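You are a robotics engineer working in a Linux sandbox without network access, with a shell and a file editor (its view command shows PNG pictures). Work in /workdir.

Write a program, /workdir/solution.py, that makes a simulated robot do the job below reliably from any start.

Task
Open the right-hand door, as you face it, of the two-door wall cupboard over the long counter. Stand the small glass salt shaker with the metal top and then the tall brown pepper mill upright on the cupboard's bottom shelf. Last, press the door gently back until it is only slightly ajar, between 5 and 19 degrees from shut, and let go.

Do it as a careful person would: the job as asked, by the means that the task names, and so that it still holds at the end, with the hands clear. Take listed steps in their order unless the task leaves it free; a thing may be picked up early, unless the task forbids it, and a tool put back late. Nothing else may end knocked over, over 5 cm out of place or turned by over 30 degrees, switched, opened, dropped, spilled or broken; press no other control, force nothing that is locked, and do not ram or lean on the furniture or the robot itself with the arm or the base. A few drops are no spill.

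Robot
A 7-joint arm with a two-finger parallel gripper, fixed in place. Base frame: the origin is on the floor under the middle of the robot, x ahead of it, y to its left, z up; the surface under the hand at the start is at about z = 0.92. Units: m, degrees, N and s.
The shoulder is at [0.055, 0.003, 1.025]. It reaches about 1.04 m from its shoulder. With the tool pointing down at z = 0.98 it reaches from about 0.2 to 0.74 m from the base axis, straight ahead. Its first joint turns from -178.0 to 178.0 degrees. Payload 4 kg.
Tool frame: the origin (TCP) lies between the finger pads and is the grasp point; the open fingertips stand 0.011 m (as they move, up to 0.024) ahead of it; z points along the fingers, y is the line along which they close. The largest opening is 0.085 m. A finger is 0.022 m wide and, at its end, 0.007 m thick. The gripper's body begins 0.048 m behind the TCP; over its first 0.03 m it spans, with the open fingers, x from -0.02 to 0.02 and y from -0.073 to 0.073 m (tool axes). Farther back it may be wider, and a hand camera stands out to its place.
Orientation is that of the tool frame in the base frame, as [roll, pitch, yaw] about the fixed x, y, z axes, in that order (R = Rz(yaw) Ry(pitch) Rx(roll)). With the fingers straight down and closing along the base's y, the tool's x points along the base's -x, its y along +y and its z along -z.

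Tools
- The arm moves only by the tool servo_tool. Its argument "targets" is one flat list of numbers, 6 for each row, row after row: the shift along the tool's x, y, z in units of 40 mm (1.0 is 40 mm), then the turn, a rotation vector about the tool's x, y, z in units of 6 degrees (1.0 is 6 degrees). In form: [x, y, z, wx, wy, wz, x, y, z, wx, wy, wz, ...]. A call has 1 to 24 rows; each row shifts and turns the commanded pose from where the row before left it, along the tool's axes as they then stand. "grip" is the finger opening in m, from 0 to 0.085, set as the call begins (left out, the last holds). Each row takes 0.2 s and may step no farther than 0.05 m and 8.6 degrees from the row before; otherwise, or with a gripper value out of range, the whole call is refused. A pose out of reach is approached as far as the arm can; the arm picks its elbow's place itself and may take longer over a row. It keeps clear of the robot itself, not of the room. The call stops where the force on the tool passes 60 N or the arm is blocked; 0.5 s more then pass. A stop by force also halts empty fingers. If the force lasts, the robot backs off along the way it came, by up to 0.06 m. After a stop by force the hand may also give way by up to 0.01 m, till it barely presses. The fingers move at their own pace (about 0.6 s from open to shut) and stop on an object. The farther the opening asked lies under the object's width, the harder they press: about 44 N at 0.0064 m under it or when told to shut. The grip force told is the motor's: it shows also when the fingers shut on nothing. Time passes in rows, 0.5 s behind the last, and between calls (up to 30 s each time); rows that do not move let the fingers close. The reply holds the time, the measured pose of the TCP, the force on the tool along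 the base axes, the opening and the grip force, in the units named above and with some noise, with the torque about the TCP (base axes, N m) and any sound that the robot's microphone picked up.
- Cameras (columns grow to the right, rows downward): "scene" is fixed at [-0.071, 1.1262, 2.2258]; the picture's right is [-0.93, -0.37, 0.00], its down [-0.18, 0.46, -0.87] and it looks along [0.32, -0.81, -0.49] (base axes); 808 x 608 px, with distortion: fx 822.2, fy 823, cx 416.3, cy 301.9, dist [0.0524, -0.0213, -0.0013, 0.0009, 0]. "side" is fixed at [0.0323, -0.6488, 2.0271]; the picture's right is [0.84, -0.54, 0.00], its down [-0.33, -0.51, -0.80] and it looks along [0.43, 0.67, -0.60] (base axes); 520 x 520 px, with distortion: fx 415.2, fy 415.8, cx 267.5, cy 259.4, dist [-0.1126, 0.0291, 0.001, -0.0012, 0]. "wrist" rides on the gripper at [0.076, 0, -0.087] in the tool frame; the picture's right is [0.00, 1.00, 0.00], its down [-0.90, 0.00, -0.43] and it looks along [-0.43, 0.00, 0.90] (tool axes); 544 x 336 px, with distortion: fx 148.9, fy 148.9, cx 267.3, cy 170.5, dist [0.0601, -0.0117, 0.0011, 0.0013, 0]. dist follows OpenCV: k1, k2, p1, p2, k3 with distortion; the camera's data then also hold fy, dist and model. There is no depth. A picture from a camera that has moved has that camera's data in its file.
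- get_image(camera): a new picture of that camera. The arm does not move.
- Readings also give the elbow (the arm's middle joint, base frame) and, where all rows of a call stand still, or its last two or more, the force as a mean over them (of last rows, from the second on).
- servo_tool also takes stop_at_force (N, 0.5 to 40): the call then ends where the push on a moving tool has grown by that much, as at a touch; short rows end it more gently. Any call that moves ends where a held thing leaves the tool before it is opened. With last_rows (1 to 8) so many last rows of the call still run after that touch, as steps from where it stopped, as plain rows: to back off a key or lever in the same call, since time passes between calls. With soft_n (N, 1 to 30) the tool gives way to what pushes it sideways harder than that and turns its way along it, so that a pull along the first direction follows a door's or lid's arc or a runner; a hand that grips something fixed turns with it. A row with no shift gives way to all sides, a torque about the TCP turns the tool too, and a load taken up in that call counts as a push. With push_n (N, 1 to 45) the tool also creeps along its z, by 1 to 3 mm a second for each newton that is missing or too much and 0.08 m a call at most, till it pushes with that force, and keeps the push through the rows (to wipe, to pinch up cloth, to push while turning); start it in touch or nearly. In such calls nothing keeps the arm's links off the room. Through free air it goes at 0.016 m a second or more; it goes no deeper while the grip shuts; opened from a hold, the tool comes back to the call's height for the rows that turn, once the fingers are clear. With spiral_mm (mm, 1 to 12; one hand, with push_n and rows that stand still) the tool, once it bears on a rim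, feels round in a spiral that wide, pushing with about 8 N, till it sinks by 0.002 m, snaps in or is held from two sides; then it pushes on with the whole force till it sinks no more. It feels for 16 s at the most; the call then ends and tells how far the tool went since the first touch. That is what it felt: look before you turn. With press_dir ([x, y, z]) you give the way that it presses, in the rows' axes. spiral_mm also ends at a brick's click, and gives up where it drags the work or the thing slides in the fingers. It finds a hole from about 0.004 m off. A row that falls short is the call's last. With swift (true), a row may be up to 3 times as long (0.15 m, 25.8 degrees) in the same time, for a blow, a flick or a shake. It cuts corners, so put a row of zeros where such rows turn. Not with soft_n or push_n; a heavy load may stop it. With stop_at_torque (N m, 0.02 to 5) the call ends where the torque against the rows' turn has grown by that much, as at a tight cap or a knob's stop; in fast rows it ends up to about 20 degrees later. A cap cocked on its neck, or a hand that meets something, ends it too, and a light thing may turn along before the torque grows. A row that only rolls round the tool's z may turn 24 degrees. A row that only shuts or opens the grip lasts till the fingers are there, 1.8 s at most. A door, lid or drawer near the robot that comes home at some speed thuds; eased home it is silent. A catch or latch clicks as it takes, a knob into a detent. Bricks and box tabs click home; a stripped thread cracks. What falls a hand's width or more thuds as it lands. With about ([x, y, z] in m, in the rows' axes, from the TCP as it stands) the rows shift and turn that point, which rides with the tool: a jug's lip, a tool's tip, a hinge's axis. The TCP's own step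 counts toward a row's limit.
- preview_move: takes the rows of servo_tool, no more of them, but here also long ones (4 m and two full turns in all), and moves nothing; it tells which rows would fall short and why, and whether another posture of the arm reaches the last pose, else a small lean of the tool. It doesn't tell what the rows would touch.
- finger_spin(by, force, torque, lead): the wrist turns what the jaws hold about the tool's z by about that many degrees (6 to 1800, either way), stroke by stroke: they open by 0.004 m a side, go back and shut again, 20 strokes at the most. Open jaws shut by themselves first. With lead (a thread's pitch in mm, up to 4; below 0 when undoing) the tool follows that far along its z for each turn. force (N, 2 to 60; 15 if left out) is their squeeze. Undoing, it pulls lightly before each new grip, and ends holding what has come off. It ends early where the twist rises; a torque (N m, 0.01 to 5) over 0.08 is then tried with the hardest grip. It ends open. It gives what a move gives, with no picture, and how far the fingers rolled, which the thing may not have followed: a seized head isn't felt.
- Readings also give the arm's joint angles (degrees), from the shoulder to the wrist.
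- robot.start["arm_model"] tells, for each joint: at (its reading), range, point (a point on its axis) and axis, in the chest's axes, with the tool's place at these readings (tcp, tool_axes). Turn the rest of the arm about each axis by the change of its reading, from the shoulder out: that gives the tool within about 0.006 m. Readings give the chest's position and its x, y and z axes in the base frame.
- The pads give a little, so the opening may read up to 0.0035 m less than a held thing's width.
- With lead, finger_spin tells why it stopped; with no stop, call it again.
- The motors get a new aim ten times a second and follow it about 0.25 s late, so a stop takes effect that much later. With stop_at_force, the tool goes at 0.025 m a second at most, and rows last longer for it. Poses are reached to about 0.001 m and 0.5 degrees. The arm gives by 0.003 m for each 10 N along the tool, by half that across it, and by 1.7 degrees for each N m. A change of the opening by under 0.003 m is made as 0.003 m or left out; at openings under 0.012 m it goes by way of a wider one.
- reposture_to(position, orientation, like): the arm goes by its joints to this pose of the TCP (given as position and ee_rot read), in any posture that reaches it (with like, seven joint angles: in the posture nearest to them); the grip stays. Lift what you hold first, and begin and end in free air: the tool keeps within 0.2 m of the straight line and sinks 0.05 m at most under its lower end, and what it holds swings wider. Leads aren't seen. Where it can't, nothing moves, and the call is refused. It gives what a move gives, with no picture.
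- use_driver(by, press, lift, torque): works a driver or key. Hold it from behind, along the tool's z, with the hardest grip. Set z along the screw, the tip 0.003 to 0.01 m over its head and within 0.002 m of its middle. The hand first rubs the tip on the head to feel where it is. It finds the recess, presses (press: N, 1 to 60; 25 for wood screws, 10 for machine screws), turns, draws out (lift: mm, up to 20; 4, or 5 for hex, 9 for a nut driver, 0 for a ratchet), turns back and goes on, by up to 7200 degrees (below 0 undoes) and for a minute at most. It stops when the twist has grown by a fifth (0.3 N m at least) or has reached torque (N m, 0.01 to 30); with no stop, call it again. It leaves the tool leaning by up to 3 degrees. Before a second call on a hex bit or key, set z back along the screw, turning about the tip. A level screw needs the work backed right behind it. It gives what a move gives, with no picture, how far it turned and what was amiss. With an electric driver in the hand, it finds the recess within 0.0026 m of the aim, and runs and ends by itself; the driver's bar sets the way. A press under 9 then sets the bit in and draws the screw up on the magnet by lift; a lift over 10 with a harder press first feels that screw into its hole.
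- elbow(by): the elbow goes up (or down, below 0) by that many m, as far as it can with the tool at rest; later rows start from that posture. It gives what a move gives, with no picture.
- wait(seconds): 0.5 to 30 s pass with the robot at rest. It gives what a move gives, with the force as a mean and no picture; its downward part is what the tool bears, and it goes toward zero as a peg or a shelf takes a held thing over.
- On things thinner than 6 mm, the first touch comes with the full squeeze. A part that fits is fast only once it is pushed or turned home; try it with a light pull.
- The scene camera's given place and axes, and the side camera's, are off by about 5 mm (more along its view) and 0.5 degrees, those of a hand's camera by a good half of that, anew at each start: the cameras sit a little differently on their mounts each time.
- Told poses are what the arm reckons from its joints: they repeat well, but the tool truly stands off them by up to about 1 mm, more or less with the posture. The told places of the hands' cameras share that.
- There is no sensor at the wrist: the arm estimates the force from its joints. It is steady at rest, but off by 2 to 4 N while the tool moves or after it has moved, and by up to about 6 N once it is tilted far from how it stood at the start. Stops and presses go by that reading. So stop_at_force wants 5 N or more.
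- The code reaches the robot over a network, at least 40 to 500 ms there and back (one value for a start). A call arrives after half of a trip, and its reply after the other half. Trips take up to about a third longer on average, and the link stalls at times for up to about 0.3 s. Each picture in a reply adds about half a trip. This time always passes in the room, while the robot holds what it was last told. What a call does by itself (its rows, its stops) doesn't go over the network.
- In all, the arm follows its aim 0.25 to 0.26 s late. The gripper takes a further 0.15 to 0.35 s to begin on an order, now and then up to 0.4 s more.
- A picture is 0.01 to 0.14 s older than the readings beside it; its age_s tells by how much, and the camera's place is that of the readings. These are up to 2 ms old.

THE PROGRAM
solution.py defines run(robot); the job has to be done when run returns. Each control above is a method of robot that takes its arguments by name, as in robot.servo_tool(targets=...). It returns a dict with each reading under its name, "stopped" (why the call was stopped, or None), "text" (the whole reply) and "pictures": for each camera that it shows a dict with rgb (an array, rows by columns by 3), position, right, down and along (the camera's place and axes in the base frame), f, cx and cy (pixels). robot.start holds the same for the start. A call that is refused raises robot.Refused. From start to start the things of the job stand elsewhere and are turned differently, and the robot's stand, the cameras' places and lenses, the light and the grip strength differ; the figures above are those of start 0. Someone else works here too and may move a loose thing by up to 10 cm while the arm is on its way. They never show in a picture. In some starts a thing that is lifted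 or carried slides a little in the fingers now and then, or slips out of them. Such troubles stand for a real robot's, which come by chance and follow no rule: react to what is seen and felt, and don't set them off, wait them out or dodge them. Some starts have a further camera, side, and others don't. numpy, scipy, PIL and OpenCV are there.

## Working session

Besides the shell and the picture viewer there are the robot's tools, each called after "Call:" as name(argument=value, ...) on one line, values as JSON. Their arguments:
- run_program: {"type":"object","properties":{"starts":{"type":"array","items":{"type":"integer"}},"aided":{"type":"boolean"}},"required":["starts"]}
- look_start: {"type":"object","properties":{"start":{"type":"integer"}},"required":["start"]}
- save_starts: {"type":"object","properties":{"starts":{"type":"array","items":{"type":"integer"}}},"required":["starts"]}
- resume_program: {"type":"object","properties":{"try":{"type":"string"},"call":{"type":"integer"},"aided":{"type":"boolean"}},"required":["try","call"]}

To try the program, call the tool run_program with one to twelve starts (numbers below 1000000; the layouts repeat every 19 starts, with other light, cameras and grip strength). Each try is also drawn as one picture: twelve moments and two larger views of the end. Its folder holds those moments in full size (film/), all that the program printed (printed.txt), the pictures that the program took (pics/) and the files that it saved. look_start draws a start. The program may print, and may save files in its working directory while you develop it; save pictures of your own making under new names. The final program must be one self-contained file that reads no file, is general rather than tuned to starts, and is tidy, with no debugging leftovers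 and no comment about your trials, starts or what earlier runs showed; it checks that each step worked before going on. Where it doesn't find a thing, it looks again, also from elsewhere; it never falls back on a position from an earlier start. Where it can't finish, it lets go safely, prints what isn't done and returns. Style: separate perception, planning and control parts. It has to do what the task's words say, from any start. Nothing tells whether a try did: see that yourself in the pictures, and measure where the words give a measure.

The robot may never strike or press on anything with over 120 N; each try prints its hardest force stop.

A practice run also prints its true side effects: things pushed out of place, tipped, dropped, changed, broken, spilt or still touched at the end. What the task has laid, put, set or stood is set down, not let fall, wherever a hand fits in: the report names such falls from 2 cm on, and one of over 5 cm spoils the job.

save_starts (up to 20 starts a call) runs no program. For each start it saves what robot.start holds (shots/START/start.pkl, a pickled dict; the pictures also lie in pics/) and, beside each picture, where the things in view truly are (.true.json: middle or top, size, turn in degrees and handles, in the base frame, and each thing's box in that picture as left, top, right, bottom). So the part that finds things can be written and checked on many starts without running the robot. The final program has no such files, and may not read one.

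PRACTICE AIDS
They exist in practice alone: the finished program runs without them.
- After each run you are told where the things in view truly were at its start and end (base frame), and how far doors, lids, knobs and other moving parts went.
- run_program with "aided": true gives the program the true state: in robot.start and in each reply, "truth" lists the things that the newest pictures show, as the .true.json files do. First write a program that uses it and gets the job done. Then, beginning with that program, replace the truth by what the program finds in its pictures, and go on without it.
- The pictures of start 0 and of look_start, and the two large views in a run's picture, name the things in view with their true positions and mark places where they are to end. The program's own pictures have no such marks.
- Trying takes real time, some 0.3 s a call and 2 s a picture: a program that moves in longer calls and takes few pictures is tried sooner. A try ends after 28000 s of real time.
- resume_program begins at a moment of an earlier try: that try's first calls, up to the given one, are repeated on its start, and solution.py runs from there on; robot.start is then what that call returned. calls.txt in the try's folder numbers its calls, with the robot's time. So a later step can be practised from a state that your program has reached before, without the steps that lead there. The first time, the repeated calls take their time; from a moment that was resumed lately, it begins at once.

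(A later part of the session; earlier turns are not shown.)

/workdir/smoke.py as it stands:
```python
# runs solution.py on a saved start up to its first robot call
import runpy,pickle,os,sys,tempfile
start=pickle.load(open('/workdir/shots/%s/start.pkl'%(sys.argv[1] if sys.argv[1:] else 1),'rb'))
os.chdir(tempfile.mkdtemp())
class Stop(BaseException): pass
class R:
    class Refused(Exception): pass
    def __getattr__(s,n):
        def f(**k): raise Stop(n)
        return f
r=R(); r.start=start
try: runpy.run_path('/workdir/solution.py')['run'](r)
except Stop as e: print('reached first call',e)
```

```bash
cd /workdir && sed -n 1400,1720p solution.py
```

```text
        odds = 1.0 / crowds[cells.ravel()] ** 2
        trials = tree[self.random.choice(odds.size, count, p=odds / odds.sum())]
        return self._branch(rehearsal, trials, trials.pose)

    def _branch(self, rehearsal, trials, poses):
        """Those of the trials that get to somewhere near the poses, some with a change of the elbow's height."""
        count = len(poses)
        vias = self.random.normal(poses, self.random.uniform(0.2, 2.0, (count, 1)) * self.VIA_SPREAD)
        vias[:, 2] = np.minimum(vias[:, 2], self.HIGHEST_VIA)
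        stay = self.random.random(count) < 0.1
        vias[stay] = trials.pose[stay]
        heights = self.arm.swivel(trials.q)[0] + self.random.normal(0, 0.1, count)
        heights[~stay & (self.random.random(count) < 0.6)] = np.nan
        rehearsal.travel(trials, np.c_[self._level(rehearsal.hand, vias, trials.pose), heights])
        trials.tries[:] = 0
        return trials[trials.alive]

    @staticmethod
    def _level(hand, poses, before):
        """The poses with a held item about upright, or at least no less so than before."""
        if hand.item:
            poses[..., 4] = np.clip(poses[..., 4], hand.dip - 12 * DEG, np.maximum(hand.dip + 12 * DEG, before[..., 4]))
        return poses

    def _finish(self, rehearsal, aims):
        """Plans in which the trials go straight on to the manoeuvre."""
        trials, choices, goals, firsts = aims
        choices = self._jitter(rehearsal.manoeuvre, choices, 0.25 * self.random.random((len(goals), 1)) ** 2)
        heights = self.random.normal(self.arm.swivel(firsts)[0], 0.02)
        heights[self.random.random(len(goals)) < 0.5] = np.nan
        return self._conclude(rehearsal, trials, np.c_[goals, heights], choices)

    def _jitter(self, manoeuvre, choices, spread):
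        low, high = np.array(manoeuvre.bounds).T
        return np.clip(self.random.normal(choices, spread * (high - low)), low, high)

    def _conclude(self, rehearsal, trials, legs, choices):
        """Plans from trials with a last leg, which is bent to end where the manoeuvre begins."""
        goals = rehearsal.manoeuvre.path(choices)[:, 0]
        goals[:, 3] = nearest_turn(goals[:, 3], legs[:, 3])
        rehearsal.travel(trials, np.c_[goals, legs[:, 5]])
        rehearsal.perform(trials, choices)
        return [Plan(trials.cost[k], rehearsal.manoeuvre, choices[k], np.array(trials.legs[k]), trials.q[k],
                     trials.origin[k]) for k in np.flatnonzero(trials.alive)]

    def _vary(self, rehearsal, starts, plan, spread, count):
        """Plans much like the given one; the first that is tried is the plan itself."""
        spread = spread * np.linspace(0, 1, count)[:, None]
        trials = starts[np.full(count, plan.origin)]
        legs = self.random.normal(plan.legs, spread[:, None] * np.r_[self.VIA_SPREAD, 0.1])
        for k in range(len(plan.legs) - 1):
            rehearsal.travel(trials, self._level(rehearsal.hand, legs[:, k], trials.pose))
        return self._conclude(rehearsal, trials, legs[:, -1], self._jitter(plan.manoeuvre, plan.choice, spread / 2))

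    def _ways(self, room, item, dips, put):
        """Pairs of a pick and a put that the arm can do, each with its options and after its least cost."""
        ways = []
        for first in (Pick(room, item, dip) for dip in dips):
            second = put(room.without(item), first.hand)
            options = self.options(room, first)
            onward = options and self.options(room.without(item), second)
            if onward:
                ways.append((options[0].cost + onward[0].cost, first, options, second, onward))
        return sorted(ways, key=lambda way: way[0])

    def handling(self, room, item, start, aside=False):
        """Plans to pick an item, and to put it on the shelf or else aside, where it can be gripped better.

        For an item that has to be slid free first, the second plan is None.
        """
        best, best_cost = None, np.inf
        direct = item.dips if room.spots[item].upright else item.dips + Pick.RISING_DIPS
        kinds = ((() if aside else direct, Place, 0.0), (item.dips[:2] + Pick.STEEP_DIPS, SetDown, self.REGRIP_COST))
        for dips, put, bother in kinds:
            for least, first, options, second, onward in self._ways(room, item, dips, put):
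                if best_cost < least + bother + self.FAIR_TRAVEL:
                    break
                picks = self.plans(room, Hand(), first, options, start)
                ends = picks and Trials.begin(*zip(*[(plan.last, plan.path[-1], plan.cost) for plan in picks]))
                puts = picks and self.plans(room.without(item), first.hand, second, onward, ends)
                if puts and puts[0].cost + bother < best_cost:
                    best, best_cost = (picks[puts[0].origin], puts[0]), puts[0].cost + bother
            if best_cost < self.REGRIP_COST + self.FAIR_TRAVEL:
                break
        return best or (self._freeing(room, item, start), None)

    def _freeing(self, room, item, start):
        """A plan to slide an item that can't be picked where it is to a better place."""
        for drag in (Drag(room, item, brush) for brush in Drag.BRUSHES):
            if not drag.spot.upright and np.linalg.norm(drag.way) > 0.05:
                plans = self.plans(room, Hand(), drag, self.options(room, drag), start)
                if plans:
                    return plans[0]
        raise Trouble(f"there is no way to take the {item.name} from where it is")

    def review(self, room, hand, plan, start, count=1):
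        """The plan, or with count > 1 the best one like it, as it goes from start; None if it fails."""
        rehearsal = Rehearsal(self.arm, room, hand, plan.manoeuvre, start.q)
        found = self._vary(rehearsal, start, replace(plan, origin=0), 0.2, count)
        return min(found, key=lambda plan: plan.cost, default=None)


# ======================================================================================
# Control
# ======================================================================================

class Driver:
    """Moves the arm, keeps its latest readings, and notices when a held item is lost."""

    MOST_ROWS, ROW_SHIFT, ROW_TURN = 24, 0.04, 6 * DEG      # the servo's limit and units
    BRISK, STEADY, SLOW, FEELING = 0.03, 0.018, 0.008, 0.001    # strides: the shift in one row
    TURN_PER_STRIDE = 200 * DEG
    GIVE = 0.00015              # how far the arm yields to each newton across the tool

    def __init__(self, robot):
        self.robot, self.reading = robot, robot.start
        self.loaded = False
        self.pose = np.zeros(5)
        self.anchor()

    @property
    def frame(self):
        """The TCP and the tool's axes as they read."""
        turn = Rotation.from_euler("xyz", self.reading["ee_rot"], degrees=True)
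        return np.array(self.reading["position"]), turn.as_matrix()

    @property
    def posture(self):
        return np.radians(self.reading["joint angles"])

    @property
    def gap(self):
        return self.reading["finger_gap"]

    @property
    def force(self):
        return np.array(self.reading["force"])

    def anchor(self):
        """Take the pose as it reads for the one commanded."""
        self.aim = tcp, tool = self.frame
        yaw = nearest_turn(np.arctan2(tool[0, 1], -tool[1, 1]), self.pose[3])
        self.pose = np.r_[tcp, yaw, np.arctan2(-tool[2, 2], tool[2, 0])]

    def _note(self, reading):
        self.reading = reading
        if reading["stopped"]:
            self.anchor()
        if self.loaded and (self.gap < 0.02 or "left the tool" in (reading["stopped"] or "")):
            self.loaded = False
            raise Slipped("the item slipped out of the fingers")

    def rest(self, seconds=0.5):
        self._note(self.robot.wait(seconds=seconds))

    def grip(self, gap):
        self.loaded = False
        self._note(self.robot.servo_tool(targets=[0.0] * 24, grip=float(gap)))

    def raise_elbow(self, by):
        self._note(self.robot.elbow(by=float(by)))
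        self.anchor()

    def glide(self, poses, stride, **options):
        """Run the tool straight from pose to pose. Tells whether it got to the last one."""
        steps, turn = [self.pose], max(stride * self.TURN_PER_STRIDE, 2 * DEG)
        for pose in np.atleast_2d(poses):
            span = pose - steps[-1]
            count = int(max(np.linalg.norm(span[:3]) / stride, np.linalg.norm(span[3:]) / turn)) + 1
            steps += list(steps_between(steps[-1], pose, count))
        for k in range(1, len(steps), self.MOST_ROWS):
            rows = np.concatenate([self._row(pose) for pose in steps[k:k + self.MOST_ROWS]])
            self._note(self.robot.servo_tool(targets=rows.tolist(), **options))
            if self.reading["stopped"] or np.linalg.norm(self.frame[0] - self.aim[0]) > 0.015:
                self.anchor()
                return False
        return True

    def _row(self, pose):
        """The servo's row that takes the commanded pose on to the given one."""
        tcp, tool = self.aim
        self.pose, self.aim = pose, (pose[:3], pose_axes(pose))
        turn = Rotation.from_matrix(tool.T @ self.aim[1]).as_rotvec()
        return np.r_[(pose[:3] - tcp) @ tool / self.ROW_SHIFT, turn / self.ROW_TURN]

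    def follow(self, poses, stride, **options):
        """Glide along a path that begins near by, whatever whole turns its yaw is counted with."""
        poses = np.atleast_2d(poses)
        self.pose = np.r_[self.pose[:3], nearest_turn(self.pose[3], poses[0, 3]), self.pose[4]]
        return self.glide(poses, stride, **options)

    def lower_till_borne(self, pose, leeway):
        """Lower the load towards a pose, and by the leeway beyond, till something bears it. Tells whether it does."""
        for _ in range(10):
            self.rest()
            height = self.frame[0][2]
            if self.follow(shifted(pose, up=-leeway), self.FEELING, stop_at_force=6):
                return False
            # A stop well above the pose counts only if the tool gets no farther when tried again.
            reached = self.frame[0][2]
            if reached < pose[2] + 0.003 or reached > height - 0.004:
                return True
        return False

    def swing(self, poses, hinge, least_gap):
        """Take a gripped handle along its arc, yielding where it pulls towards the hinge or away from it."""
        free, offset = self.force, np.zeros(5)
        for piece in np.array_split(poses, 5):
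            if not self.follow(piece + offset, self.STEADY) or self.gap < least_gap:
                return False
            outward = unit((self.pose[:3] - hinge) * [1.0, 1.0, 0.0])
            push = (self.force - free) @ outward
            offset[:3] += self.GIVE * (push - np.clip(push, -3, 3)) * outward
        return True


# ======================================================================================
# The job
# ======================================================================================

class Job:
    """The steps of the job: each looks, plans, moves and checks, and may be tried again."""

    WORKTOP = ((COUNTER_FRONT, -0.08), (-0.45, 0.8))        # where the items may be, kitchen frame
    LOOKOUTS = ((-0.28, 0.2), (-0.28, -0.15), (-0.28, 0.5))
    SEARCHES = 2                                            # how often the lookouts are gone through in vain
    FAINT, PLAIN, CERTAIN = 0.12, 0.25, 0.55                # degrees of support for a sighting
    SAME_PLACE = 0.035                                      # how far off the fixed cameras may be
    WIDE, OPEN, AJAR, AJAR_LEEWAY = (70 * DEG, 100 * DEG), 66 * DEG, 12 * DEG, 4.5 * DEG

    def __init__(self, robot):
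        self.robot, self.arm, self.driver = robot, Arm(robot.start), Driver(robot)
        self.eyes, self.planner = Eyes(robot, self.arm, self.driver), Planner(self.arm)
        self.room, self.hand = None, Hand()
        self.shelved = []
        self.lost = {}                          # Item -> where it was last known to be
        self.doubted = {SALT: [], PEPPER: []}   # spots where it seemed to be, but was not seen from near by

    def do(self):
        steps = [("find the cupboard", self.find_cupboard, 3), ("open the door", self.open_door, 4),
                 ("stand the salt shaker on the shelf", lambda: self.stow(SALT), 14),
                 ("stand the pepper mill on the shelf", lambda: self.stow(PEPPER), 14),
                 ("press the door back till it is ajar", self.leave_ajar, 5)]
        for done, (_, step, tries) in enumerate(steps):
            trouble = self.attempt(step, tries)
            if trouble:
                self.attempt(self.let_go, 3)
                print(f"Stopped, as {trouble}. Not done: {'; '.join(name for name, _, _ in steps[done:])}.")
                return
        print("Done: both are on the shelf and the door is ajar.")

    def attempt(self, step, tries):
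        """Try a step till it works; returns the last trouble if it never does."""
        troubles = []
        while len(troubles) < tries and sum(isinstance(trouble, Missing) for trouble in troubles) < self.SEARCHES:
            try:
                return step()
            except (Trouble, self.robot.Refused) as trouble:
                print(f"Trouble: {trouble}.")
                troubles.append(trouble)
                if self.hand.item and not self.driver.loaded:
                    self.note_loss()
                self.driver.anchor()
        return troubles[-1]

    # ---- Getting about

    @property
    def here(self):
        return Trials.begin(self.driver.posture, self.driver.pose)

    def plan(self, manoeuvre):
        options = self.planner.options(self.room, manoeuvre)
        plans = self.planner.plans(self.room, self.hand, manoeuvre, options, self.here)
        if not plans:
            raise Trouble("the arm finds no clear way")
        return plans[0]

    def adapt(self, plan):
        """The plan suited to where the arm now is: as it stands, a little changed, or made anew."""
        for count in (1, 250):
            found = self.planner.review(self.room, self.hand, plan, self.here, count)
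            if found and found.cost < plan.cost + (0.5 if count == 1 else 3.0):
                return found
        return self.plan(plan.manoeuvre)

    def travel(self, plan):
        """Go leg by leg to where a plan's manoeuvre begins; returns the plan as it then stands."""
        for _ in range(16):
            self.driver.anchor()
            plan = self.adapt(plan)
            (*pose, height), later = plan.legs[0], plan.legs[1:]
            if not len(later) and np.isnan(height) and travel_cost(pose - self.driver.pose) < 0.015:
                return plan
            if not self.driver.glide(pose, Driver.STEADY if self.hand.item else Driver.BRISK):
                raise Trouble("the arm was held up on its way")
            if np.isfinite(height):
                self.driver.raise_elbow(height - self.arm.swivel(self.driver.posture[None])[0][0])
            plan = replace(plan, legs=later if len(later) else np.array([[*pose, np.nan]]))
        raise Trouble("the arm doesn't go where it should")

    def go(self, manoeuvre):
        return self.travel(self.plan(manoeuvre))

    def set_gap(self, gap):
        if abs(self.driver.gap - gap) > 0.003:
            self.driver.grip(gap)
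        self.hand = Hand(gap)

    def move(self, poses, stride, **options):
        if not self.driver.follow(poses, stride, **options):
            raise Trouble("the hand met something")

    def retrace(self, path):
        """Go back to a path's beginning from as far along it as the hand has come."""
        passed = np.linalg.norm(path[:, :3] - path[0, :3], axis=1) <= np.linalg.norm(self.driver.pose[:3] - path[0, :3])
        self.driver.follow(path[passed][::-1], Driver.SLOW)

    # ---- The cupboard and its door

    def find_cupboard(self):
```

```bash
cd /workdir && sed -n 1720,2022p solution.py; grep -n "" runs/027_start156/log.txt | sed -n 60,125p | cut -c1-200
```

```text
    def find_cupboard(self):
        pictures = self.eyes.look_round() if self.room else self.eyes.first()
        kitchen, match = CupboardFinder.kitchen(pictures)
        if match < 0.6 and not self.room:
            self.move(self.driver.pose + [-0.06, 0.0, 0.12, 0.0, 0.0], Driver.STEADY)
            earlier, pictures = pictures, self.eyes.look_round()
            kitchen, match = CupboardFinder.kitchen(earlier + pictures)
        if match < 0.4:
            raise Trouble("the cupboard isn't seen")
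        self.room = Room(kitchen)
        self.survey(pictures)
        self.go(Pull(self.room, self.WIDE))
        kitchen, match = CupboardFinder.refined(self.eyes.look(), kitchen)
        if match < 0.2:
            raise Trouble("the cupboard isn't where it seemed to be")
        self.room = replace(self.room, kitchen=kitchen)

    def measure_door(self):
        """Take the door's angle from a slanting look at it."""
        headings = (20 * DEG, 50 * DEG) if self.room.door < 25 * DEG else (-50 * DEG, 0.0)
        self.go(View(self.room, (0.0, 0.4, 1.6), headings, (-40 * DEG, 0.0), (0.26, 0.40)))
        angle, match = CupboardFinder.door([self.eyes.look()], self.room.kitchen)
        if match < 0.2:
            angle, match = CupboardFinder.door(self.eyes.look_round(), self.room.kitchen)
        if match < 0.15:
            raise Trouble("the door isn't seen")
        self.room = replace(self.room, door=max(angle, 0.0))

    def pull_door(self, final_angles):
        path, held = self.go(Pull(self.room, final_angles)).path, slice(Pull.APPROACH + 1, Pull.APPROACH + Pull.ARC + 1)
        self.set_gap(Pull.GAP)
        gripped = self.driver.follow(path[:held.start], Driver.SLOW, stop_at_force=12)
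        if gripped:
            self.driver.grip(0.0)
            gripped = abs(self.driver.gap - 2 * HANDLE_RADIUS) < 0.004
        swung = gripped and self.driver.swing(path[held], self.room.kitchen.to_base([0.0, 0.0, 0.0]), HANDLE_RADIUS)
        if gripped:
            x, y, _ = self.room.kitchen.from_base(self.driver.pose[:3])
            self.room = replace(self.room, door=np.angle(complex(x, y) / complex(*HANDLE_XY)))
        self.set_gap(Pull.RELEASE_GAP)
        self.move(shifted(self.driver.pose, Pull.RETREAT), Driver.STEADY)
        if not swung:
            self.measure_door()
            raise Trouble("the hand lost the door's handle" if gripped else "the hand missed the door's handle")

    def open_door(self):
        if self.room.door < self.OPEN:
            self.pull_door(self.WIDE)
        # The door may have swung on after it was let go.
        angle, match = CupboardFinder.door(self.eyes.look_round(), self.room.kitchen,
                                           self.room.door - 15 * DEG, self.room.door + 10 * DEG)
        if match < 0.15:
            self.measure_door()
        elif abs(angle - self.room.door) > 4 * DEG:
            self.room = replace(self.room, door=angle)
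        if self.room.door < self.OPEN:
            raise Trouble("the door isn't open far enough")

    def leave_ajar(self):
        if self.room.door < self.AJAR - self.AJAR_LEEWAY:
            self.pull_door((30 * DEG, 40 * DEG))
        if self.room.door > self.AJAR + self.AJAR_LEEWAY:
            self.set_gap(0.0)
            path = self.go(Press(self.room, self.AJAR)).path
            if self.driver.follow(path[:Press.APPROACH + Press.ARC + 1], Driver.SLOW, stop_at_force=25):
                self.room = replace(self.room, door=self.AJAR)
                self.move(path[-2:], Driver.STEADY)
            else:
                self.move(shifted(self.driver.pose, Press.STAND_OFF), Driver.STEADY)
        self.measure_door()
        if abs(self.room.door - self.AJAR) > self.AJAR_LEEWAY:
            raise Trouble(f"the door stands at {self.room.door / DEG:.0f} degrees")

    # ---- Finding the items

    def locate(self, item, pictures, least):
        """The most credible sighting of an item on the counter, or None. One that got lost may be lying."""
        finder, kitchen, known = ItemFinder(item), self.room.kitchen, self.room.spots.get(item)
        last = known.point(item.height / 2) if known else self.lost.get(item)
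        areas = [self.WORKTOP]
        for half in (0.13, 0.024) if known else (0.13,) if item in self.lost else ():
            areas.append(np.clip(square(kitchen.from_base(last), half), *np.transpose(self.WORKTOP)[..., None]))

        def credit(sighting):
            middle = sighting.spot.point(item.height / 2)
            strayed = 0.0 if last is None else np.clip(np.linalg.norm((middle - last)[:2]) - 0.03, 0, 0.24)
            cluttered = kitchen.from_base(middle)[0] > CLUTTER_FRONT - 0.02
            if sighting.spot.upright:
                return sighting.support - 0.4 * strayed - 0.25 * cluttered
            # From above, a lying item's body passes for a standing item more easily than the other way round.
            return sighting.support - 0.4 * strayed - 0.1 * cluttered + 0.07 * (sighting.close > finder.CLEAR)

        def rank(sighting):
            return credit(sighting) - 0.15 * sum(sighting.spot.near(spot, 0.05) for spot in self.doubted[item])
        found = [sighting for upright in ((True, False) if item in self.lost else (True,)) for area in areas
                 for sighting in finder.sightings(pictures, kitchen, area, upright)
                 if credit(sighting) > least or known and sighting.spot.near(known, self.SAME_PLACE)]
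        best = [max(found, key=rank)] if found else []
        if item is PEPPER and item in self.lost:        # it is tall enough to topple against other things
            for middle in [last] + [sighting.spot.point(item.height / 2) for sighting in best]:
                best += finder.toppled(pictures, kitchen, middle)
        return max(best, key=lambda sighting: sighting.support - 0.15 * sighting.spot.leaning, default=None)

    def doubt(self, item):
        """Give up an item's place, since a closer look doesn't bear it out."""
        self.lost[item] = self.room.spots[item].point(item.height / 2)
        self.doubted[item].append(self.room.spots[item])
        self.room = self.room.without(item)

    def survey(self, pictures, least=PLAIN):
        """Bring the places of the items on the counter up to date; returns their sightings."""
        sightings = {item: self.locate(item, pictures, least)
                     for item in (SALT, PEPPER) if item not in self.shelved and item is not self.hand.item}
        for item, sighting in sightings.items():
            known = self.room.spots.get(item)
            # The fixed cameras alone are too rough to mend a known place by a little.
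            elsewhere = sighting and not (known and sighting.spot.near(known, self.SAME_PLACE))
            if elsewhere or sighting and sighting.close > ItemFinder.CLEAR:
                self.room = self.room.with_item(item, sighting.spot)
        return sightings

    def find(self, item):
        """Look from where the hand is, and then from over the counter till both items' places are known.

        A faint sighting is only taken once no lookout has given a plain one.
        """
        lookouts = list(self.LOOKOUTS)
        if item in self.lost:
            lookouts.insert(0, np.clip(self.room.kitchen.from_base(self.lost[item])[:2], (-0.38, -0.3), (-0.2, 0.6)))
        self.survey(self.eyes.look_round())
        for least, lookout in product((self.PLAIN, self.FAINT), lookouts):
            if len(self.room.spots) == 2:
                return
            view = View(self.room, (*lookout, COUNTER_Z), (-130 * DEG, 130 * DEG), (35 * DEG, 75 * DEG), (0.29, 0.38))
            if self.planner.options(self.room, view):
                self.go(view)
                self.survey(self.eyes.look_round(), least)
        if item not in self.room.spots:
            raise Missing(f"the {item.name} isn't seen")

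    def note_loss(self, gap=FULL_GAP):
        """After a slip, note where it happened and let the item come to rest."""
        self.lost[self.hand.item] = self.driver.frame[0]
        self.set_gap(gap)
        self.driver.rest(2.0)

    # ---- Moving the items

    def stow(self, item):
        for _ in range(4):
            plan = self.plan_to_put(item) if self.hand.item else self.take(item)
            if plan:
                self.put(plan)
            if item in self.shelved:
                return
        raise Trouble(f"the {item.name} can't be gripped so that it goes into the cupboard")

    def plan_to_put(self, due):
        """A plan that takes the held item to the shelf if it is due and can get there, else back to the counter."""
        if self.hand.item is due and self.hand.firm:
            with suppress(Trouble):
                return self.plan(Place(self.room, self.hand))
        return self.plan(SetDown(self.room, self.hand))

    def take(self, item, aside=False):
        """Pick an item up, or first the other if it is in the way; returns the plan for putting it down.

        An item that lies wedged or far away is only slid to a better place, and None is returned.
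        """
        self.set_gap(FULL_GAP)
        self.find(item)
        for _ in range(3):
            try:
                plan, onward = self.planner.handling(self.room, item, self.here, aside)
            except Trouble:
                if item is SALT and self.room.crowded:
                    return self.take(PEPPER, aside=True)
                self.doubt(item)
                raise
            plan, before = self.travel(plan), self.room.spots[item]
            pictures = self.eyes.look_round()
            sighting = self.survey(pictures)[item]
            if not self.room.spots[item].near(before, 0.03):
                continue
            enough = ItemFinder.CLEAR if item in self.lost else ItemFinder.CHANCE
            if not sighting or (sighting.close < enough and sighting.support < self.CERTAIN):
                self.doubt(item)
                raise Trouble(f"the {item.name} isn't where it seemed to be")
            plan = self.travel(replace(plan, manoeuvre=plan.manoeuvre.anew(self.room)))
            path = self.grip_item(plan, pictures[0])
            if onward:
                self.lift(path)
            else:
                self.slide_free(plan.manoeuvre, path)
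            return onward
        raise Trouble(f"the {item.name} doesn't stay where it is")

    def grip_item(self, plan, from_above):
        """Go down to an item, look once more and grip it; returns the path, suited to what was seen."""
        grasp, path, kitchen = plan.manoeuvre, plan.path, self.room.kitchen
        item, finder = grasp.item, ItemFinder(grasp.item)
        self.set_gap(grasp.gap)
        try:
            self.move(path[:Grasp.NEAR + 1], Driver.STEADY)
            close = self.eyes.look()
            spot, match = finder.again([close], kitchen, grasp.spot, 0.03)
            if not (match > finder.CLEAR or finder.outlined(close, spot)) or not spot.near(grasp.spot, 0.025):
                raise Trouble(f"the {item.name} is no longer in front of the hand")
            self.room = self.room.with_item(item, finder.again([close, from_above], kitchen, spot, 0.006)[0])
            grasp = grasp.anew(self.room)
            path = grasp.path(np.clip(plan.choice, *np.transpose(grasp.bounds)))
            self.move(path[Grasp.NEAR:Grasp.GRIP + 1], Driver.SLOW, stop_at_force=10)
            self.driver.grip(0.0)
            if not grasp.MISFIT[0] < self.driver.gap - item.grip_width < grasp.MISFIT[1]:
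                self.driver.grip(grasp.gap)
                raise Trouble(f"the fingers missed the {item.name}")
        except Trouble:
            self.retrace(path[:Grasp.NEAR + 1])
            self.doubt(item)
            raise
        self.room, self.hand = self.room.without(item), grasp.hand
        self.lost.pop(item, None)
        self.doubted[item].clear()
        return path

    def lift(self, path):
        self.driver.loaded = True
        try:
            self.move(path[Grasp.GRIP + 1:], Driver.STEADY)
        except Slipped:
            self.note_loss()
            self.driver.follow(path[-1], Driver.STEADY)
            raise

    def slide_free(self, drag, path):
        self.driver.follow(path[Drag.GRIP + 1:Drag.OUT + 1], Driver.SLOW, stop_at_force=15)
        self.lost[drag.item] = self.driver.frame[0]
        self.set_gap(drag.gap)
        self.move(path[Drag.OUT:], Driver.STEADY)

    def put(self, plan):
        """Stand the held item on the shelf or the counter, as planned, and check that it stands."""
        item, finder, kind = self.hand.item, ItemFinder(self.hand.item), type(plan.manoeuvre)
        self.check_hold(kind)
        plan = self.travel(plan)
        # The item may have slid down between the fingers.
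        drop, match = finder.held(self.eyes.look(), *self.driver.frame, self.hand)
        self.check_hold(kind, seen=match > finder.HELD)
        if drop > self.hand.drop + 0.003:
            self.hand = replace(self.hand, drop=drop)
            plan = self.travel(replace(plan, manoeuvre=kind(self.room, self.hand)))
        path, place = plan.path, plan.manoeuvre
        try:
            self.move(path[:Place.OVER + 1], Driver.SLOW, stop_at_force=10)
            if not self.driver.lower_till_borne(path[Place.DOWN], self.hand.drop - item.grip_height + 0.03):
                raise Trouble(f"nothing bears the {item.name}")
        except Slipped:
            self.note_loss(place.gap)
            self.retrace(path[:Place.OVER + 1])
            if kind is SetDown or self.room.kitchen.from_base(self.lost[item])[0] < DOOR_THICKNESS:
                raise
            return self.check_shelf(item, self.lost[item])
        except Trouble:
            self.retrace(path[:Place.OVER + 1])
            raise
        self.set_gap(place.gap)
        rise = max(self.driver.pose[2] - path[Place.DOWN, 2], 0.0)
        self.driver.follow(shifted(path[Place.DOWN + 1:], up=rise), Driver.SLOW)
        if kind is Place:
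            self.check_shelf(item, place.spot(plan.choice).foot)
        else:
            self.room = self.room.with_item(item, place.spot(plan.choice))

    def check_hold(self, kind, seen=True):
        """An item that hangs by its tip, or isn't seen to hang straight, is gripped anew before it goes in."""
        if kind is Place and not (seen and self.driver.gap > self.hand.item.grip_width - 0.006):
            self.hand = replace(self.hand, firm=False)
            raise Trouble(f"the {self.hand.item.name} has slid too far in the fingers")

    def check_shelf(self, item, near):
        """See that an item stands on the shelf near a point, from where the hand is or else from farther off."""
        finder, kitchen = ItemFinder(item), self.room.kitchen
        x, y, _ = kitchen.from_base(near)
        for second_look in (False, True):
            if second_look:
                headings, dips = (-35 * DEG, 20 * DEG), (-10 * DEG, 10 * DEG)
                self.go(View(self.room, (x, y, SHELF_Z + 0.05), headings, dips, (0.17, 0.26)))
            spot, match = finder.standing([self.eyes.look()], kitchen, square((x, y), 0.04), SHELF_Z)
            if match > 0.17:
                self.room = self.room.with_item(item, spot)
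                self.shelved.append(item)
                return
        self.lost[item] = near
        raise Trouble(f"the {item.name} isn't seen standing on the shelf")

    def let_go(self):
        """Leave nothing in the hand."""
        if self.hand.item:
            self.put(self.plan(SetDown(self.room, self.hand)))


def run(robot):
    Job(robot).do()
60:  44 servo t115 set_gap r4 {'grip': 0.085} [0.6042, 0.142, 1.5535] F [1.2, 0.4, 1.3] g 0.0852 0.3 [ 52   1  32  54  14  51 -12]  
61:  45 pic wrist stow/take/find
62:  46 pic scene stow/take/find
63:  47 pic side stow/take/find
64:* locate sup1.08 close0.00 pepp [ 0.283 -0.064  1.01 ] up true None 6.5s
65:* handling style -0.052 Pick c1.9 L3 E1 [1.157 0.094 0.133 0.44  0.   ] | Place c6.3 L2 E0 [0.101 0.191 0.166 0.   ] 17.1s
66:  48 servo t127 travel r13  [0.4096, -0.05, 1.2887] F [1.4, -2.3, 1.9] g 0.0852 0.1 [ 61 -56  38 110  23  46  11]  
67:  49 servo t129 travel r7  [0.2866, -0.1649, 1.1986] F [2.3, -1.2, 1.2] g 0.0852 0.0 [ 69 -78  42  94  19  91  38]  
68:  50 elbow t131 travel r0 {'by': 0.109} [0.2868, -0.1643, 1.1993] F [1.4, -0.4, 1.4] g 0.0852 0.1 [ 56 -63  63  94   0  87  64]  
69:  51 servo t132 travel r3  [0.2293, -0.1842, 1.1596] F [1.6, -0.6, 1.8] g 0.0852 0.0 [ 56 -70  66  93   2  98  70]  
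70:  52 pic wrist stow/take
71:  53 pic scene stow/take
72:  54 pic side stow/take
73:* locate sup1.70 close0.90 pepp [ 0.271 -0.046  1.01 ] up true None 5.6s
74:  55 servo t136 travel r1  [0.2174, -0.167, 1.1602] F [1.3, -1.6, 1.8] g 0.0852 0.1 [ 53 -70  64  97   1  96  69]  
75:  56 servo t139 grip_item r13  [0.2467, -0.1005, 1.0073] F [1.0, -2.0, 3.8] g 0.0852 0.1 [  53 -104   86  119   10   76   80]  
76:  57 pic wrist stow/take/grip_item
77:* again m0.84 pepp [ 0.271 -0.044  1.01 ] up true None 0.1s
78:* again m0.87 pepp [ 0.271 -0.045  1.01 ] up true None 0.1s
79:  58 servo t142 grip_item r9 {'stop_at_force': 10} [0.2705, -0.0443, 1.0053] F [1.7, -2.4, 1.5] g 0.0852 0.1 [  56 -105   87  129   13   63   79]  
80:  59 servo t144 grip_item r4 {'grip': 0.0} [0.271, -0.0444, 1.0053] F [1.9, -2.1, 2.4] g 0.0485 39.5 [  56 -105   87  129   13   63   79]  
81:  60 servo t148 lift r16  [0.3652, -0.0435, 1.2151] F [1.7, -2.5, 2.5] g 0.0259 2.4 [ 75 -83  64 115  -7  53  67] stopped in row 16: the held thing left the tool; the commanded pose is thud
82:  61 servo t150 set_gap r4 {'grip': 0.085} [0.365, -0.0434, 1.2155] F [0.8, -2.9, 2.5] g 0.0852 0.1 [ 75 -83  64 115  -7  53  67]  thud, thud
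83:  62 wait t153 note_loss r0 {'seconds': 2.0} [0.365, -0.0434, 1.2155] F [0.8, -2.8, 2.6] g 0.0852 0.1 [ 75 -83  64 115  -7  53  67]  
84:  63 servo t154 lift r1  [0.365, -0.0434, 1.2155] F [0.8, -2.8, 2.5] g 0.0852 0.0 [ 75 -83  64 115  -7  53  67]  
85:PRINT Trouble: the item slipped out of the fingers.
86:  64 pic wrist stow/take/find
87:  65 pic scene stow/take/find
88:  66 pic side stow/take/find
89:* locate pepper mill NONE None 19.8s
90:* plan View c0.6 L1 E0 [0.39  0.968 0.335] 2.6s
91:  67 servo t168 travel r13  [0.1892, -0.1173, 1.1956] F [-0.8, -1.1, 0.3] g 0.0852 0.0 [ 15 -48  33 104   4  89  38]  
92:  68 pic wrist stow/take/find
93:  69 pic scene stow/take/find
94:  70 pic side stow/take/find
95:* locate pepper mill NONE None 18.2s
96:* plan View c0.2 L1 E0 [0.379 0.96  0.335] 1.4s
97:  71 servo t181 travel r4  [0.2161, -0.0223, 1.1936] F [0.9, -1.1, 0.8] g 0.0852 0.1 [  9 -45  17 110  -4  83  29]  
98:  72 pic wrist stow/take/find
99:  73 pic scene stow/take/find
100:  74 pic side stow/take/find
101:* locate pepper mill NONE None 21.7s
102:* plan View c0.5 L1 E0 [0.155 0.963 0.335] 2.0s
103:  75 servo t195 travel r11  [0.2094, -0.3305, 1.1935] F [0.9, 0.1, 0.5] g 0.0852 0.0 [ 33 -45  65  84  16  89  47]  
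104:  76 pic wrist stow/take/find
105:  77 pic scene stow/take/find
106:  78 pic side stow/take/find
107:* locate pepper mill NONE None 25.0s
108:* plan View c0.9 L1 E0 [0.668 0.942 0.335] 2.0s
109:  79 servo t211 travel r19  [0.2383, 0.2266, 1.1881] F [0.6, -0.8, 0.5] g 0.0852 0.2 [  5 -34 -22 109 -20  68  13]  
110:  80 pic wrist stow/take/find
111:  81 pic scene stow/take/find
112:  82 pic side stow/take/find
113:* locate pepper mill NONE None 10.8s
114:* plan View c0.5 L1 E0 [0.187 0.965 0.335] 0.8s
115:  83 servo t224 travel r11  [0.1788, -0.0816, 1.1942] F [0.0, 1.2, -0.3] g 0.0852 0.1 [  8 -50  22 108   3  88  24]  
116:  84 pic wrist stow/take/find
117:  85 pic scene stow/take/find
118:  86 pic side stow/take/find
119:* locate pepper mill NONE None 11.2s
120:* plan View c0.2 L1 E0 [0.19  0.964 0.335] 0.4s
121:  87 servo t234 travel r4  [0.2067, 0.0138, 1.195] F [0.5, -0.9, -0.1] g 0.0852 0.1 [ -1 -47   4 111  -6  82  15]  
122:  88 pic wrist stow/take/find
123:  89 pic scene stow/take/find
124:  90 pic side stow/take/find
125:* locate pepper mill NONE None 9.0s
```

```bash
cd /workdir && tail -c 200 src/b_perception.py | cat -A | tail -4; head -3 src/c_planning.py | cat -A | cut -c1-60; cat build.sh; python - <<'E'
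s=open('src/b_perception.py').read().rstrip('\n')+'\n'
c=open('src/c_planning.py').read().lstrip('\n')
open('src/b_perception.py','w').write(s)
open('src/c_planning.py','w').write('\n\n'+c)
E
./build.sh final && python smoke.py; grep -n -B4 "^# =====" solution.py | grep -v "^--" | cut -c1-80 | head -70; python -m pyflakes solution.py 2>&1 | head; grep -n "open(\|pickle\|truth\|import " solution.py; md5sum solution.py; cp solution.py final_v1.py
```

```text
$
    def look_round(self):$
        """New pictures from all cameras, the hand's first."""$
        return [self.look(camera) for camera in self.cameras]$
$
# ==========================================================
# Planning$
#!/bin/bash
# build.sh final | spy [NOSIDE] [DROPS]
cd /workdir; cat src/[a-e]_*.py > solution.py
if [ "$1" = spy ]; then printf '\nNOSIDE=%s; DROPS=%s\n' "${2:-False}" "${3:-()}" >> solution.py; cat spy.py >> solution.py; fi
python -m py_compile solution.py && python -m pyflakes solution.py 2>/dev/null | head
reached first call servo_tool
29-class Missing(Trouble):
30-    """An item isn't seen from any of the lookouts."""
31-
32-
33:# ===========================================================================
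34-# Shapes
35:# ===========================================================================
281-            wrist + 0.022 * both * axes[:, 5:6],
282-            tcp[:, None] + self.on_tool @ tool.swapaxes(1, 2)], 1)
283-
284-
285:# ==========================================================================
286-# Perception
287:# ==========================================================================
772-        """New pictures from all cameras, the hand's first."""
773-        return [self.look(camera) for camera in self.cameras]
774-
775-
776:# ==========================================================================
777-# Planning
778:# ==========================================================================
1499-        found = self._vary(rehearsal, start, replace(plan, origin=0), 0.2, 
1500-        return min(found, key=lambda plan: plan.cost, default=None)
1501-
1502-
1503:# =========================================================================
1504-# Control
1505:# =========================================================================
1613-            offset[:3] += self.GIVE * (push - np.clip(push, -3, 3)) * outwa
1614-        return True
1615-
1616-
1617:# =========================================================================
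1618-# The job
1619:# =========================================================================
python3.13: No module named pyflakes
9:from contextlib import suppress
10:from dataclasses import dataclass, field, replace
11:from itertools import product
13:import cv2
14:import numpy as np
15:from scipy.spatial.transform import Rotation
e7f25ebd5bed504f189fecbcfe06fa60  solution.py
```

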